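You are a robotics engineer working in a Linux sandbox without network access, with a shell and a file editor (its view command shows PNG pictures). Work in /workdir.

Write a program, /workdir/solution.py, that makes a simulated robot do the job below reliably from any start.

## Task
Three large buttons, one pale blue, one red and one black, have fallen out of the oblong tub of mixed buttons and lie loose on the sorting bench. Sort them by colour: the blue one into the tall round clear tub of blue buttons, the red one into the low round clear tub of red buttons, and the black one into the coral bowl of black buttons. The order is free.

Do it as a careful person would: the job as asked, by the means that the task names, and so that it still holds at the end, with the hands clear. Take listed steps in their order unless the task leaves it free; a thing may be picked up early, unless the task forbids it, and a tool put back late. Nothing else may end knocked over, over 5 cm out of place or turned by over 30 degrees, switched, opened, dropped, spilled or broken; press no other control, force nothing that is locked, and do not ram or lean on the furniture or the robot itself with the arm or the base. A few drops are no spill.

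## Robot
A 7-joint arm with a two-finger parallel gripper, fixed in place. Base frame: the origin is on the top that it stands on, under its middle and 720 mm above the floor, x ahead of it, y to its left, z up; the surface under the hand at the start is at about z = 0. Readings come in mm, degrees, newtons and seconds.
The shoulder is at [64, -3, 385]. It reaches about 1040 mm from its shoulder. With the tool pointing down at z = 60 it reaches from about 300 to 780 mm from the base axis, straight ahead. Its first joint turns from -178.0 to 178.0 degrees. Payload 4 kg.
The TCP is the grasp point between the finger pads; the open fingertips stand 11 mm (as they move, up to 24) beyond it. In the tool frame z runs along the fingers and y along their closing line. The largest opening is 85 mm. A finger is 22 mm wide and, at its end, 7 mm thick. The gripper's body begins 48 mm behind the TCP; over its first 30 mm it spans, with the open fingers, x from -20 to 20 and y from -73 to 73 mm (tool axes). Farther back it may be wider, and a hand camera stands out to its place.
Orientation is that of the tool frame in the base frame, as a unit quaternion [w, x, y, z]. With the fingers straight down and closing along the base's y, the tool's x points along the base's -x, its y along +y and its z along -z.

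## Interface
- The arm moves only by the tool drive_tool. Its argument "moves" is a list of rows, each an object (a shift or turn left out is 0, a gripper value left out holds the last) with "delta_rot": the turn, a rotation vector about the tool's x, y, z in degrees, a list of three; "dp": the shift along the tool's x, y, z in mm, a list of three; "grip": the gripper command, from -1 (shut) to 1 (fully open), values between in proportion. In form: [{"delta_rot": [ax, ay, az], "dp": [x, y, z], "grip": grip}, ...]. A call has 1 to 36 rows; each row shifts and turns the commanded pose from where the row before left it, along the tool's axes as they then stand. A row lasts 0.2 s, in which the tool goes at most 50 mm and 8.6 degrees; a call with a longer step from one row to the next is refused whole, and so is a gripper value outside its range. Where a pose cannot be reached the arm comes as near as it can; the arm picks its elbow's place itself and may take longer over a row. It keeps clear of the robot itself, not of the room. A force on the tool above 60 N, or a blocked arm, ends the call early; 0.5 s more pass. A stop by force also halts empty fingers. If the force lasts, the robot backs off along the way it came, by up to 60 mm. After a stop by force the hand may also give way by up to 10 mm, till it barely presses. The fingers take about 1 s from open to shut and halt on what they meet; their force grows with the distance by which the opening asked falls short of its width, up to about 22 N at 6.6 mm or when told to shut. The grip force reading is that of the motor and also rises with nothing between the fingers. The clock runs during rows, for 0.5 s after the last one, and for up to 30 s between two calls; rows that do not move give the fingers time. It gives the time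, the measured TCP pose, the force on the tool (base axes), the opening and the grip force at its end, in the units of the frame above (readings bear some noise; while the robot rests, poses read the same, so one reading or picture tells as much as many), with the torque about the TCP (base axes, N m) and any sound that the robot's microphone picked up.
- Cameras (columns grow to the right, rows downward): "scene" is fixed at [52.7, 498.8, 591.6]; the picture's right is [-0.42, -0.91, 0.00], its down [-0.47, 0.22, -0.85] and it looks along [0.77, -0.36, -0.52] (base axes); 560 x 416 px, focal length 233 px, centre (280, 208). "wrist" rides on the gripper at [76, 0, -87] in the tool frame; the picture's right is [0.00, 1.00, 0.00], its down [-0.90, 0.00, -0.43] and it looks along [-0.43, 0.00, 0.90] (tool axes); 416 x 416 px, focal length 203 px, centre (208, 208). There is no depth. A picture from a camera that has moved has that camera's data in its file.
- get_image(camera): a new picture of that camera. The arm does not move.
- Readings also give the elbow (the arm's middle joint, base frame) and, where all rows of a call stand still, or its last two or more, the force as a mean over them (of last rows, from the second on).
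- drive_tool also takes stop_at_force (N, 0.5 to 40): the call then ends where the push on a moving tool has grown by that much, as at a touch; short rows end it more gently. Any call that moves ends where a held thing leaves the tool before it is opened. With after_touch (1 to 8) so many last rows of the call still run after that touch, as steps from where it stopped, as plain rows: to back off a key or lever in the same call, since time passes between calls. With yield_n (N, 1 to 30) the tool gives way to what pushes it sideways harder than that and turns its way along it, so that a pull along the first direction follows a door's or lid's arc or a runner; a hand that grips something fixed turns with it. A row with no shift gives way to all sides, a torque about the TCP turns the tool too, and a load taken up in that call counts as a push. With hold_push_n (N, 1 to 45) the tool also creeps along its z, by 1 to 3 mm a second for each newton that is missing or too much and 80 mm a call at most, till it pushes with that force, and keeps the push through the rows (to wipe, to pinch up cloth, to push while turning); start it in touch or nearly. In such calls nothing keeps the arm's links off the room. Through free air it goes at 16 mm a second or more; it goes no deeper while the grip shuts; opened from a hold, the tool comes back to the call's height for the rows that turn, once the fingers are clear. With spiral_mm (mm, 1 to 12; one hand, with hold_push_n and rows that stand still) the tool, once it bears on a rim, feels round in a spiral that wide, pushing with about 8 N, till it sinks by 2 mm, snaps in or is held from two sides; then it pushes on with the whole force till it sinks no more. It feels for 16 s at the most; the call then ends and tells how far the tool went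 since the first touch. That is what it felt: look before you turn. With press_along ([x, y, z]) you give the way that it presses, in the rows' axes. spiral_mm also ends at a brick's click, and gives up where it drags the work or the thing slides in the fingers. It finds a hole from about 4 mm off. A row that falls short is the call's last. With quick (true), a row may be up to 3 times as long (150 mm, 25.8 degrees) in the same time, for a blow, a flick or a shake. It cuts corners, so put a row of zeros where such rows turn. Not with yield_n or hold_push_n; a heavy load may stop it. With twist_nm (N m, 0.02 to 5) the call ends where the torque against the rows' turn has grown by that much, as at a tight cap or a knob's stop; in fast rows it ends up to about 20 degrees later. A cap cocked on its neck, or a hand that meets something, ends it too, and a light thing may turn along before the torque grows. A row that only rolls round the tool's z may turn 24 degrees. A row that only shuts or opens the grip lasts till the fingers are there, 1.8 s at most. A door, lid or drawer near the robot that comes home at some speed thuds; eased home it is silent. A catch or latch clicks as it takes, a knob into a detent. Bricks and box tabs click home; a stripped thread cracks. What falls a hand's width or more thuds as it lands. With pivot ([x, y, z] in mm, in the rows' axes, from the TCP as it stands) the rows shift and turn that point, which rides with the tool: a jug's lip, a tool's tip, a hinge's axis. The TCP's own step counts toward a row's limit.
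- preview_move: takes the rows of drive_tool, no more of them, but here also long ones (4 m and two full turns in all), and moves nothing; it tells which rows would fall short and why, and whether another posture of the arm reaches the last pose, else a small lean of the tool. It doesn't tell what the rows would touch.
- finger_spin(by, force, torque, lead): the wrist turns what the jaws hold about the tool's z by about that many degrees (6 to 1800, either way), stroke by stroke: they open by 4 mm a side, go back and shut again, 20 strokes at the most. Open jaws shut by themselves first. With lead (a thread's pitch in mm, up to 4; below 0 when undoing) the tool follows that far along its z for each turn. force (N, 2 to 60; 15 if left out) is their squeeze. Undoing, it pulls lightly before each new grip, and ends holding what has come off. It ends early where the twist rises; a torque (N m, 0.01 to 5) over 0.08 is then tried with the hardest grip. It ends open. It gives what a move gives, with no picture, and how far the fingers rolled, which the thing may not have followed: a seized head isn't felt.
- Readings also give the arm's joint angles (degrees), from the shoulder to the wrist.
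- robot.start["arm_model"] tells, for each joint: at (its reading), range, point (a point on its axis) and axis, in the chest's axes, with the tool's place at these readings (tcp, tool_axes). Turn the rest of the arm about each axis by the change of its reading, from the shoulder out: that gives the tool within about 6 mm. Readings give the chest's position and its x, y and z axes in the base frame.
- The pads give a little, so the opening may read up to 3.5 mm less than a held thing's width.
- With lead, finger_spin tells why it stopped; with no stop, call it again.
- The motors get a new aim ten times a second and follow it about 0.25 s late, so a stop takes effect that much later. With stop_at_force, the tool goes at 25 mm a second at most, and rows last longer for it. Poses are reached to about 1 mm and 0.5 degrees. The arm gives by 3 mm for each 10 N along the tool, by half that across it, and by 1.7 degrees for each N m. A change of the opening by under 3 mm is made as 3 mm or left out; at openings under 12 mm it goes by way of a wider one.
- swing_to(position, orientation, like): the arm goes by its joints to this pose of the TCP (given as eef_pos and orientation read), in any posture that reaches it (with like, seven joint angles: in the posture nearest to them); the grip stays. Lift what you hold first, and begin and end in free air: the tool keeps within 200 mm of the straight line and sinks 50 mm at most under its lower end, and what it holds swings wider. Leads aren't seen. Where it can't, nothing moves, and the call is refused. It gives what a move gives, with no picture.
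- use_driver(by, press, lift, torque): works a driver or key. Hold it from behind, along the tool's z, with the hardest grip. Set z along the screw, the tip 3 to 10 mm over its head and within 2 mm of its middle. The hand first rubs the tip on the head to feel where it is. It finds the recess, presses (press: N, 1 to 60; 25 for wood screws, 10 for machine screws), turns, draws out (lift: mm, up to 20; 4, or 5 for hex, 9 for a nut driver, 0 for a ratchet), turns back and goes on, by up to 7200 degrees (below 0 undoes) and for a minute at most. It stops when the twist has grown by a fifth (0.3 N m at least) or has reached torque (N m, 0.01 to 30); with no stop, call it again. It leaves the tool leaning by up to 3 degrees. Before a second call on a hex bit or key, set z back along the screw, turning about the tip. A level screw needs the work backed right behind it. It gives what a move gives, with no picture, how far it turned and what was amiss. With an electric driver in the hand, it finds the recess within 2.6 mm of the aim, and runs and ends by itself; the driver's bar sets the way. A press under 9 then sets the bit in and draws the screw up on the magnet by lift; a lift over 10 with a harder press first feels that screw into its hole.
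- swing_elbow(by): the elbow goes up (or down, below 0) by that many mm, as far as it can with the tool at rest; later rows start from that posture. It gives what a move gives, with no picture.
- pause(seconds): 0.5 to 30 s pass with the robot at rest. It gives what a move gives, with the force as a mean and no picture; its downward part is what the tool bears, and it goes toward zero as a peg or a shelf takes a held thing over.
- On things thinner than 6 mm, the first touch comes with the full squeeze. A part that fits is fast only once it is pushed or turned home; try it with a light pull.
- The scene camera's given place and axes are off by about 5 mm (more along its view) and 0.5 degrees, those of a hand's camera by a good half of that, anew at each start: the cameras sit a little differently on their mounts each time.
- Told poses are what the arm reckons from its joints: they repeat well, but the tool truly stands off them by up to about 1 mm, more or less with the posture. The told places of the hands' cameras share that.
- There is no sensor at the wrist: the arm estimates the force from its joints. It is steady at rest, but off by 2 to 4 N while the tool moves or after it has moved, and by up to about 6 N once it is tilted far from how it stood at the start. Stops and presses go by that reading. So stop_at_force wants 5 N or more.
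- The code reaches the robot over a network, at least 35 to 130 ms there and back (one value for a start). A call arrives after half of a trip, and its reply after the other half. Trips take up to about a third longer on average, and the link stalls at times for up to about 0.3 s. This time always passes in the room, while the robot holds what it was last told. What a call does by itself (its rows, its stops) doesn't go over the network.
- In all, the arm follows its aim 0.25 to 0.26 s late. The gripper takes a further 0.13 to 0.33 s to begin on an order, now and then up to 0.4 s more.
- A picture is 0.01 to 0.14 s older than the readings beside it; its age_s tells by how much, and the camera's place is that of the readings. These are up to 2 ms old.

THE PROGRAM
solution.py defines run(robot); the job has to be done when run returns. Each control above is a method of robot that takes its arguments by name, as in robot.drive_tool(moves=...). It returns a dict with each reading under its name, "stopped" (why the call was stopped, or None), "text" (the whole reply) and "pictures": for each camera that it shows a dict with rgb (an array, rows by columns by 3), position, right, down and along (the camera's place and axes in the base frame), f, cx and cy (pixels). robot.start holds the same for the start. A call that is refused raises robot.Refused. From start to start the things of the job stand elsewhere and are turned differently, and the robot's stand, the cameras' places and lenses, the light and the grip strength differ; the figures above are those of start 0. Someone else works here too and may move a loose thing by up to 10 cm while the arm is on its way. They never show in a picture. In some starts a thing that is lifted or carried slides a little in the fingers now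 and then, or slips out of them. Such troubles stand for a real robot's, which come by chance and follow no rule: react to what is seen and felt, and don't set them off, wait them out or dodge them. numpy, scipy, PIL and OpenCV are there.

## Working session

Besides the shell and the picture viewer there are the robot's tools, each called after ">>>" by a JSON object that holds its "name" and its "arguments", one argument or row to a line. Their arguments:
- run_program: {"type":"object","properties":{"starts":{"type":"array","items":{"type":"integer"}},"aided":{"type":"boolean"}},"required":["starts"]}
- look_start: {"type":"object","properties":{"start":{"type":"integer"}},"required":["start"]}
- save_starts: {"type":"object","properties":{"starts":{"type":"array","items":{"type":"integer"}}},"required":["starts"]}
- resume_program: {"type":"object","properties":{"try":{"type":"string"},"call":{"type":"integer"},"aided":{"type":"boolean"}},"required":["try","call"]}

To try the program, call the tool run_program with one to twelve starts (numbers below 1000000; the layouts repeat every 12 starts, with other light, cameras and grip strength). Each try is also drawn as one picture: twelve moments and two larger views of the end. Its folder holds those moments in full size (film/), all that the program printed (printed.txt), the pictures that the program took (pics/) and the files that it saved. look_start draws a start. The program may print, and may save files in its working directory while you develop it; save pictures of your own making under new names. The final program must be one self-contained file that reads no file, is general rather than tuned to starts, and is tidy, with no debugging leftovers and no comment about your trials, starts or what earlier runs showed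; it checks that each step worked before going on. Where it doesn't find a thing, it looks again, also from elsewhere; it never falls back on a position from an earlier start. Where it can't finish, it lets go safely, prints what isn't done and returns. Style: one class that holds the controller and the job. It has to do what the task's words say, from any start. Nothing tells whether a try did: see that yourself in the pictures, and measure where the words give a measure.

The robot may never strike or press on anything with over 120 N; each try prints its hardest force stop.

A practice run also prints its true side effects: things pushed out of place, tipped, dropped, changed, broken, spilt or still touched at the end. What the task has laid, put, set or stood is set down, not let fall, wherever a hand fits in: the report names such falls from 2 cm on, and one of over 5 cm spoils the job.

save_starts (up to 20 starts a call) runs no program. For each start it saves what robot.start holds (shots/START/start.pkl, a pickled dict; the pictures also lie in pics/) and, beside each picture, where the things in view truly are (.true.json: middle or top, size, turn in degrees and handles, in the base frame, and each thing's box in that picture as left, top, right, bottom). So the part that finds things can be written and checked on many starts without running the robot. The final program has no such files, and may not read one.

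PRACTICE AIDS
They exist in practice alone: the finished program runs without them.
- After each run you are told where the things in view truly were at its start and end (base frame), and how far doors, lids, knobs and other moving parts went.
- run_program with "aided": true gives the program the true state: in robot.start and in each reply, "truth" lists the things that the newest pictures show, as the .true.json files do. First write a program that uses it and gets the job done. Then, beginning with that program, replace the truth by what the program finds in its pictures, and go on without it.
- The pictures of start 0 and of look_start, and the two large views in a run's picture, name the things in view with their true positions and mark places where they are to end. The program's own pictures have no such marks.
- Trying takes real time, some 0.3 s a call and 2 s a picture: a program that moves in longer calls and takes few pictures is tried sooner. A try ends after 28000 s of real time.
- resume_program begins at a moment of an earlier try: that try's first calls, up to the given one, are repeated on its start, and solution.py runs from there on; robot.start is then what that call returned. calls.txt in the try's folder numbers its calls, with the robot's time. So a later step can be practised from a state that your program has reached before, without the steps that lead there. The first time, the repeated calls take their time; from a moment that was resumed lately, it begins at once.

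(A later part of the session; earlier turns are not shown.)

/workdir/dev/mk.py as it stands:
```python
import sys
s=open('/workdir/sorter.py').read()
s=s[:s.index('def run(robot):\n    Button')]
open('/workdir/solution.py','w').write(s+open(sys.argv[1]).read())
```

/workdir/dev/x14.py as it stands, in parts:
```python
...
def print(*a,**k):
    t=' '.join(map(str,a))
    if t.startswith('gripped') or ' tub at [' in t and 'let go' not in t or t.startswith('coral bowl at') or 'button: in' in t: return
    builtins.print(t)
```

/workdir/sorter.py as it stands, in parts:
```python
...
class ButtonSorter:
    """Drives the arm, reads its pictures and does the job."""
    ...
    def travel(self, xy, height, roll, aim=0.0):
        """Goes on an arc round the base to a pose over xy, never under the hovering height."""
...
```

```bash
cd /workdir && sed -n 1,75p runs/041_start5013/calls.txt | tr '\n' ';' ; ls runs/041_start5013/pics | grep png | tr '\n' ' '; cat dev/sheet.py
```

```text
1 7.4 s swing_to;2 7.5 s get_image;3 9.2 s drive_tool;4 9.3 s get_image;5 12.1 s drive_tool;6 12.2 s get_image;7 14.5 s swing_to;8 14.6 s get_image;9 17.0 s swing_to;10 17.1 s get_image;11 24.4 s drive_tool;12 24.5 s get_image;13 27.8 s drive_tool;14 27.9 s get_image;15 30.4 s drive_tool;16 30.5 s get_image;17 33.6 s drive_tool;18 33.8 s get_image;19 35.7 s drive_tool;20 36.5 s drive_tool;21 41.5 s drive_tool;22 44.9 s drive_tool;23 46.3 s drive_tool;24 47.7 s drive_tool;25 49.7 s drive_tool;26 55.0 s drive_tool;27 55.0 s get_image;28 55.9 s drive_tool;29 58.7 s drive_tool;30 61.1 s drive_tool;31 62.5 s drive_tool;32 64.5 s drive_tool;33 64.6 s get_image;34 70.3 s drive_tool;35 70.4 s get_image;36 74.5 s drive_tool;37 74.7 s get_image;38 77.8 s drive_tool;39 77.9 s get_image;40 80.8 s drive_tool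;41 80.9 s get_image;42 89.4 s drive_tool;43 90.2 s drive_tool;44 90.3 s get_image;45 93.6 s drive_tool;46 93.7 s get_image;47 95.7 s drive_tool;48 95.8 s get_image;49 98.9 s drive_tool;50 99.0 s get_image;51 102.1 s drive_tool;52 102.2 s get_image;53 105.3 s drive_tool;54 105.4 s get_image;55 107.5 s drive_tool;56 108.3 s drive_tool;57 113.7 s drive_tool;58 115.8 s drive_tool;59 117.1 s drive_tool;60 118.5 s drive_tool;61 120.5 s drive_tool;62 125.6 s drive_tool;63 128.0 s drive_tool;64 132.6 s drive_tool;65 134.6 s drive_tool;66 134.7 s get_image;67 136.9 s drive_tool;68 137.0 s get_image;69 140.1 s drive_tool;70 140.2 s get_image;71 142.1 s drive_tool;72 148.5 s drive_tool;73 153.9 s drive_tool;74 155.8 s drive_tool;75 157.0 s drive_tool;000_scene.png 000_wrist.png 003_wrist.png 005_wrist.png 007_wrist.png 010_wrist.png 012_wrist.png 015_wrist.png 017_wrist.png 020_wrist.png 022_wrist.png 035_wrist.png 042_wrist.png 045_wrist.png 047_wrist.png 050_wrist.png 052_wrist.png 056_wrist.png 058_wrist.png 061_wrist.png 063_wrist.png 066_wrist.png 068_wrist.png 084_wrist.png 087_wrist.png 089_wrist.png 102_wrist.png 113_wrist.png 115_wrist.png 117_wrist.png 120_wrist.png 122_wrist.png 134_wrist.png 144_wrist.png 146_wrist.png 148_wrist.png 150_wrist.png 153_wrist.png 155_wrist.png import sys,glob,cv2,numpy as np
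out=sys.argv[1]; cols=int(sys.argv[2]); sc=float(sys.argv[3]); fs=sys.argv[4:]
ims=[]
for f in fs:
    a=cv2.imread(f); a=cv2.resize(a,(int(416*sc),int(416*sc)),interpolation=cv2.INTER_CUBIC if sc>1 else cv2.INTER_AREA)
    cv2.putText(a,f.split('/')[-1][:9] if 'pics' not in f else f.split('/')[-3][-7:]+'/'+f.split('/')[-1][:3],(3,14),0,0.45,(0,255,255),1); ims.append(a)
while len(ims)%cols: ims.append(np.zeros_like(ims[0]))
cv2.imwrite(out,np.vstack([np.hstack(ims[i:i+cols]) for i in range(0,len(ims),cols)]))
```

```bash
cd /workdir && P=runs/041_start5013/pics && python3 dev/sheet.py dev/s5013.png 3 1.2 $P/015_wrist.png $P/017_wrist.png $P/035_wrist.png $P/042_wrist.png $P/045_wrist.png $P/047_wrist.png $P/050_wrist.png $P/052_wrist.png $P/056_wrist.png
```

```text
(no output)
```

View /workdir/dev/s5013.png

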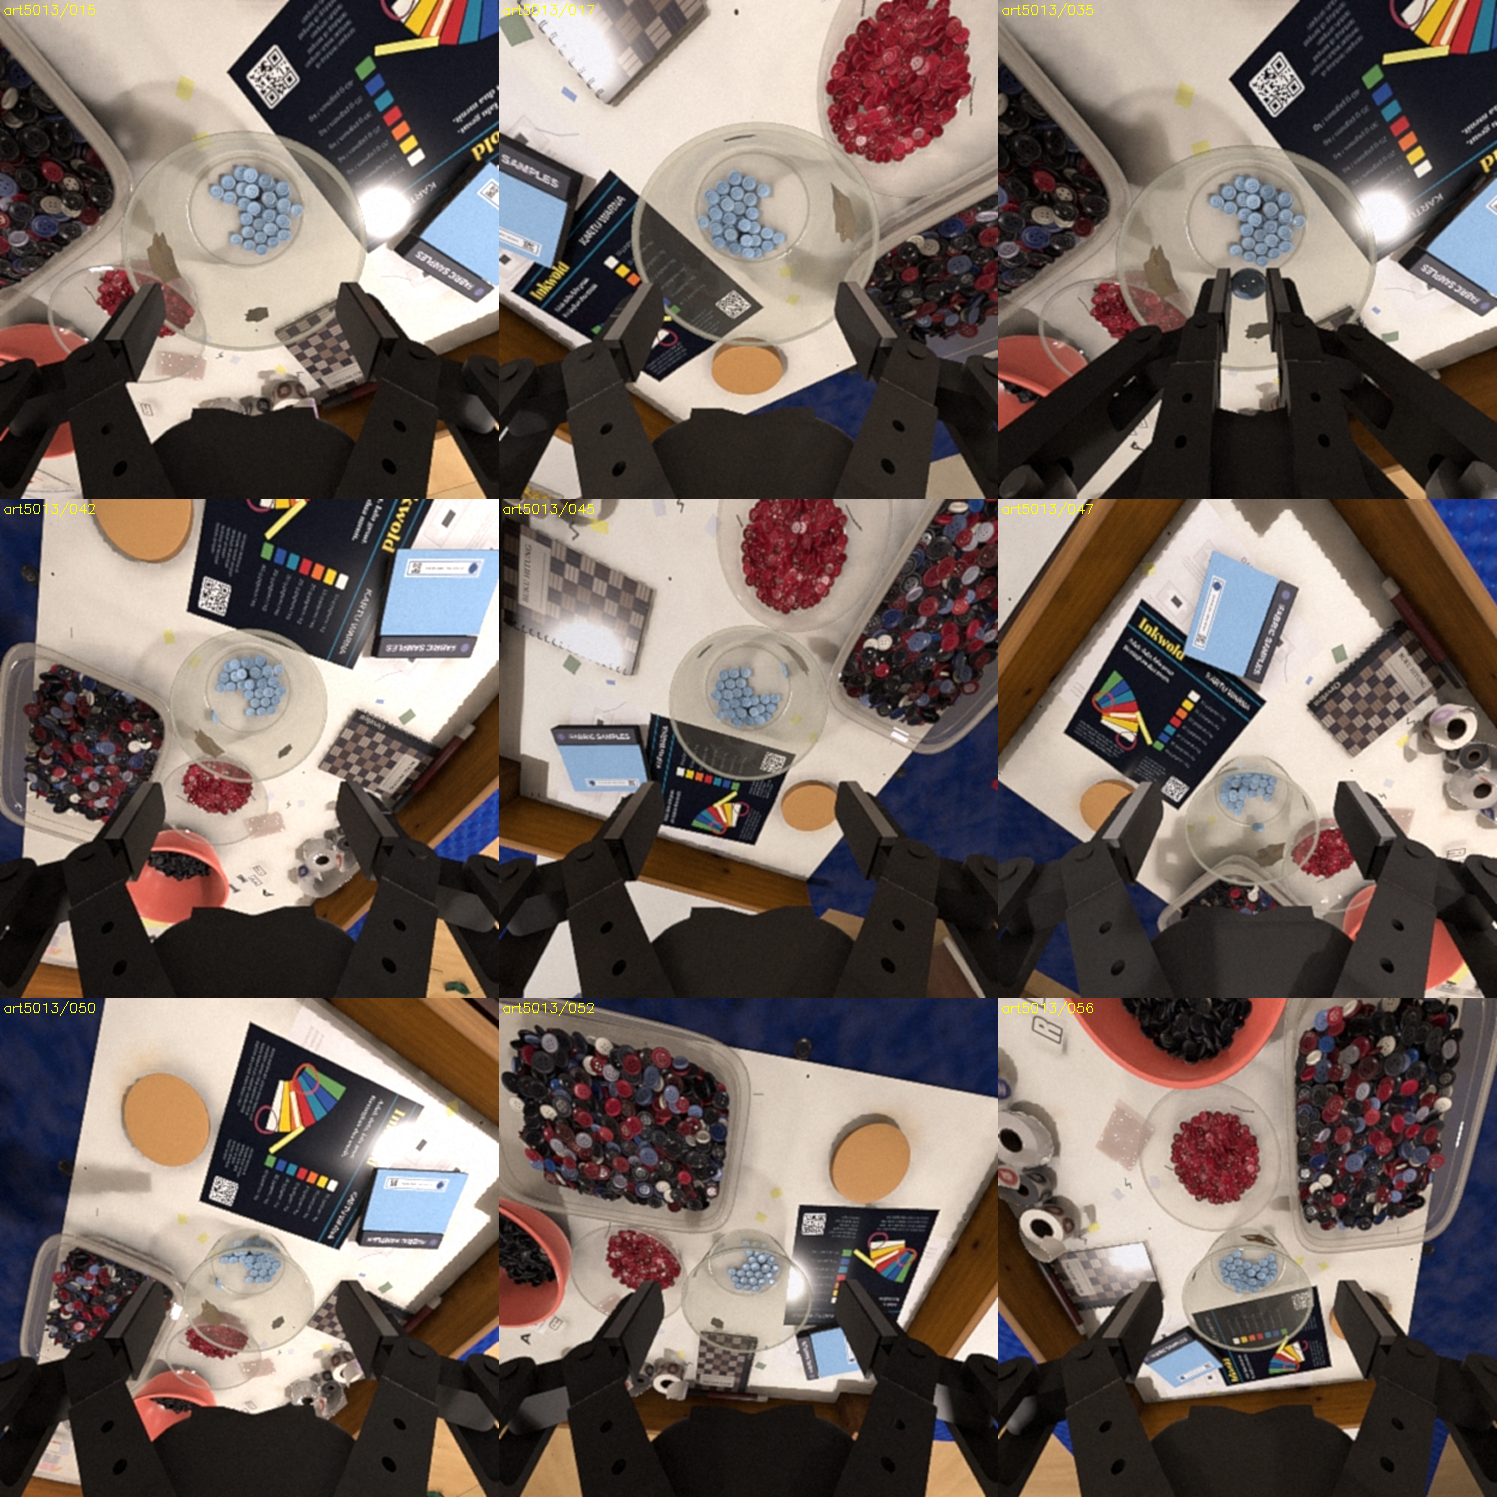

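```bash
cd /workdir && cat > dev/x15.py <<'EOF'
def run(robot):
    robot.start['pictures']=robot.get_image(camera='wrist')['pictures']; s=ButtonSorter(robot)
    for roll in (0,120,-120):
        s.travel(np.array([677.,99.]),170.0,roll)
        hit=[t for t in robot.get_image(camera='wrist')['truth'] if 'extra large blue' in t['name']]
        if hit:
            print(hit); break
EOF
python3 dev/mk.py dev/x15.py
```

```text
(no output)
```

>>> {"name": "resume_program", "arguments": {
  "try": "041_start5013",
  "call": 126,
  "aided": true
}}

```text
start 5013: the program ran to its end; ended at 260 s after 3 calls; force stops 0; side effects: none; picture: runs/045_start5013/film.png
truly, at the start (base frame, mm): extra large blue button middle [531.0, 431.0, 2.0], turned -151.0 degrees; tall clear tub middle [677.0, 99.0, 53.0], turned -135.0 degrees; extra large red button middle [356.0, 383.0, 2.0], turned -79.0 degrees; low clear tub middle [581.0, -20.0, 30.0], turned -135.0 degrees; extra large black button middle [502.0, 305.0, 2.0], turned -78.0 degrees; coral bowl middle [462.0, -123.0, 43.0], turned -135.0 degrees; oblong clear tub middle [453.0, 100.0, 34.0], turned -137.0 degrees; peach lid middle [650.0, 308.0, 12.0], turned -135.0 degrees
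truly, at the end (base frame, mm): extra large blue button middle [626.0, 89.0, 18.0], turned 87.0 degrees; tall clear tub middle [677.0, 99.0, 53.0], turned -135.0 degrees; extra large red button middle [589.0, -24.0, 13.0], turned -67.0 degrees; low clear tub middle [581.0, -20.0, 30.0], turned -135.0 degrees; extra large black button middle [448.0, -102.0, 28.0], turned 105.0 degrees; coral bowl middle [462.0, -123.0, 43.0], turned -135.0 degrees; small blue button middle [683.0, 111.0, 12.0], turned -117.0 degrees; small blue button middle [698.0, 106.0, 12.0], turned -82.0 degrees; small blue button middle [702.0, 93.0, 12.0], turned -130.0 degrees; small blue button middle [677.0, 99.0, 9.0], turned -73.0 degrees; small blue button middle [681.0, 85.0, 9.0], turned -50.0 degrees; small blue button middle [678.0, 127.0, 12.0], turned -100.0 degrees; small blue button middle [691.0, 95.0, 9.0], turned -58.0 degrees; small blue button middle [695.0, 123.0, 12.0], turned -107.0 degrees; small blue button middle [687.0, 109.0, 9.0], turned -58.0 degrees; small blue button middle [673.0, 113.0, 9.0], turned -74.0 degrees
[{'name': 'extra large blue button', 'centre': [626.0, 89.0, 18.0], 'size': [20.0, 20.0, 4.0], 'yaw': 87.0, 'tilt': 90, 'foot_top_z': [6.0, 30.0]}]
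```

```bash
cd /workdir && cp sorter.py solution.py && cmp sorter.py solution.py && echo "solution.py is the tested file" && python3 -c "import solution; print(solution.run)" && grep -nE "truth|open\(|pickle|np\.load|imwrite|\.save\(" solution.py; echo "slips:"; grep -c "lost it" runs/037_*/printed.txt runs/039_*/printed.txt runs/041_*/printed.txt | grep -v ":0"; echo "fell into own tub:"; grep -c "it fell over" runs/037_*/printed.txt runs/039_*/printed.txt runs/041_*/printed.txt | grep -v ":0"; echo "missed grips / not done:"; grep -lE "missed|NOT DONE" runs/037_*/printed.txt runs/039_*/printed.txt runs/041_*/printed.txt
```

```text
solution.py is the tested file
<function run at 0x7f78c4d958a0>
slips:
runs/037_start113/printed.txt:1
runs/037_start117/printed.txt:2
runs/039_start122/printed.txt:1
runs/041_start5005/printed.txt:1
runs/041_start5012/printed.txt:4
runs/041_start5013/printed.txt:2
fell into own tub:
runs/041_start5012/printed.txt:2
runs/041_start5013/printed.txt:1
missed grips / not done:
```

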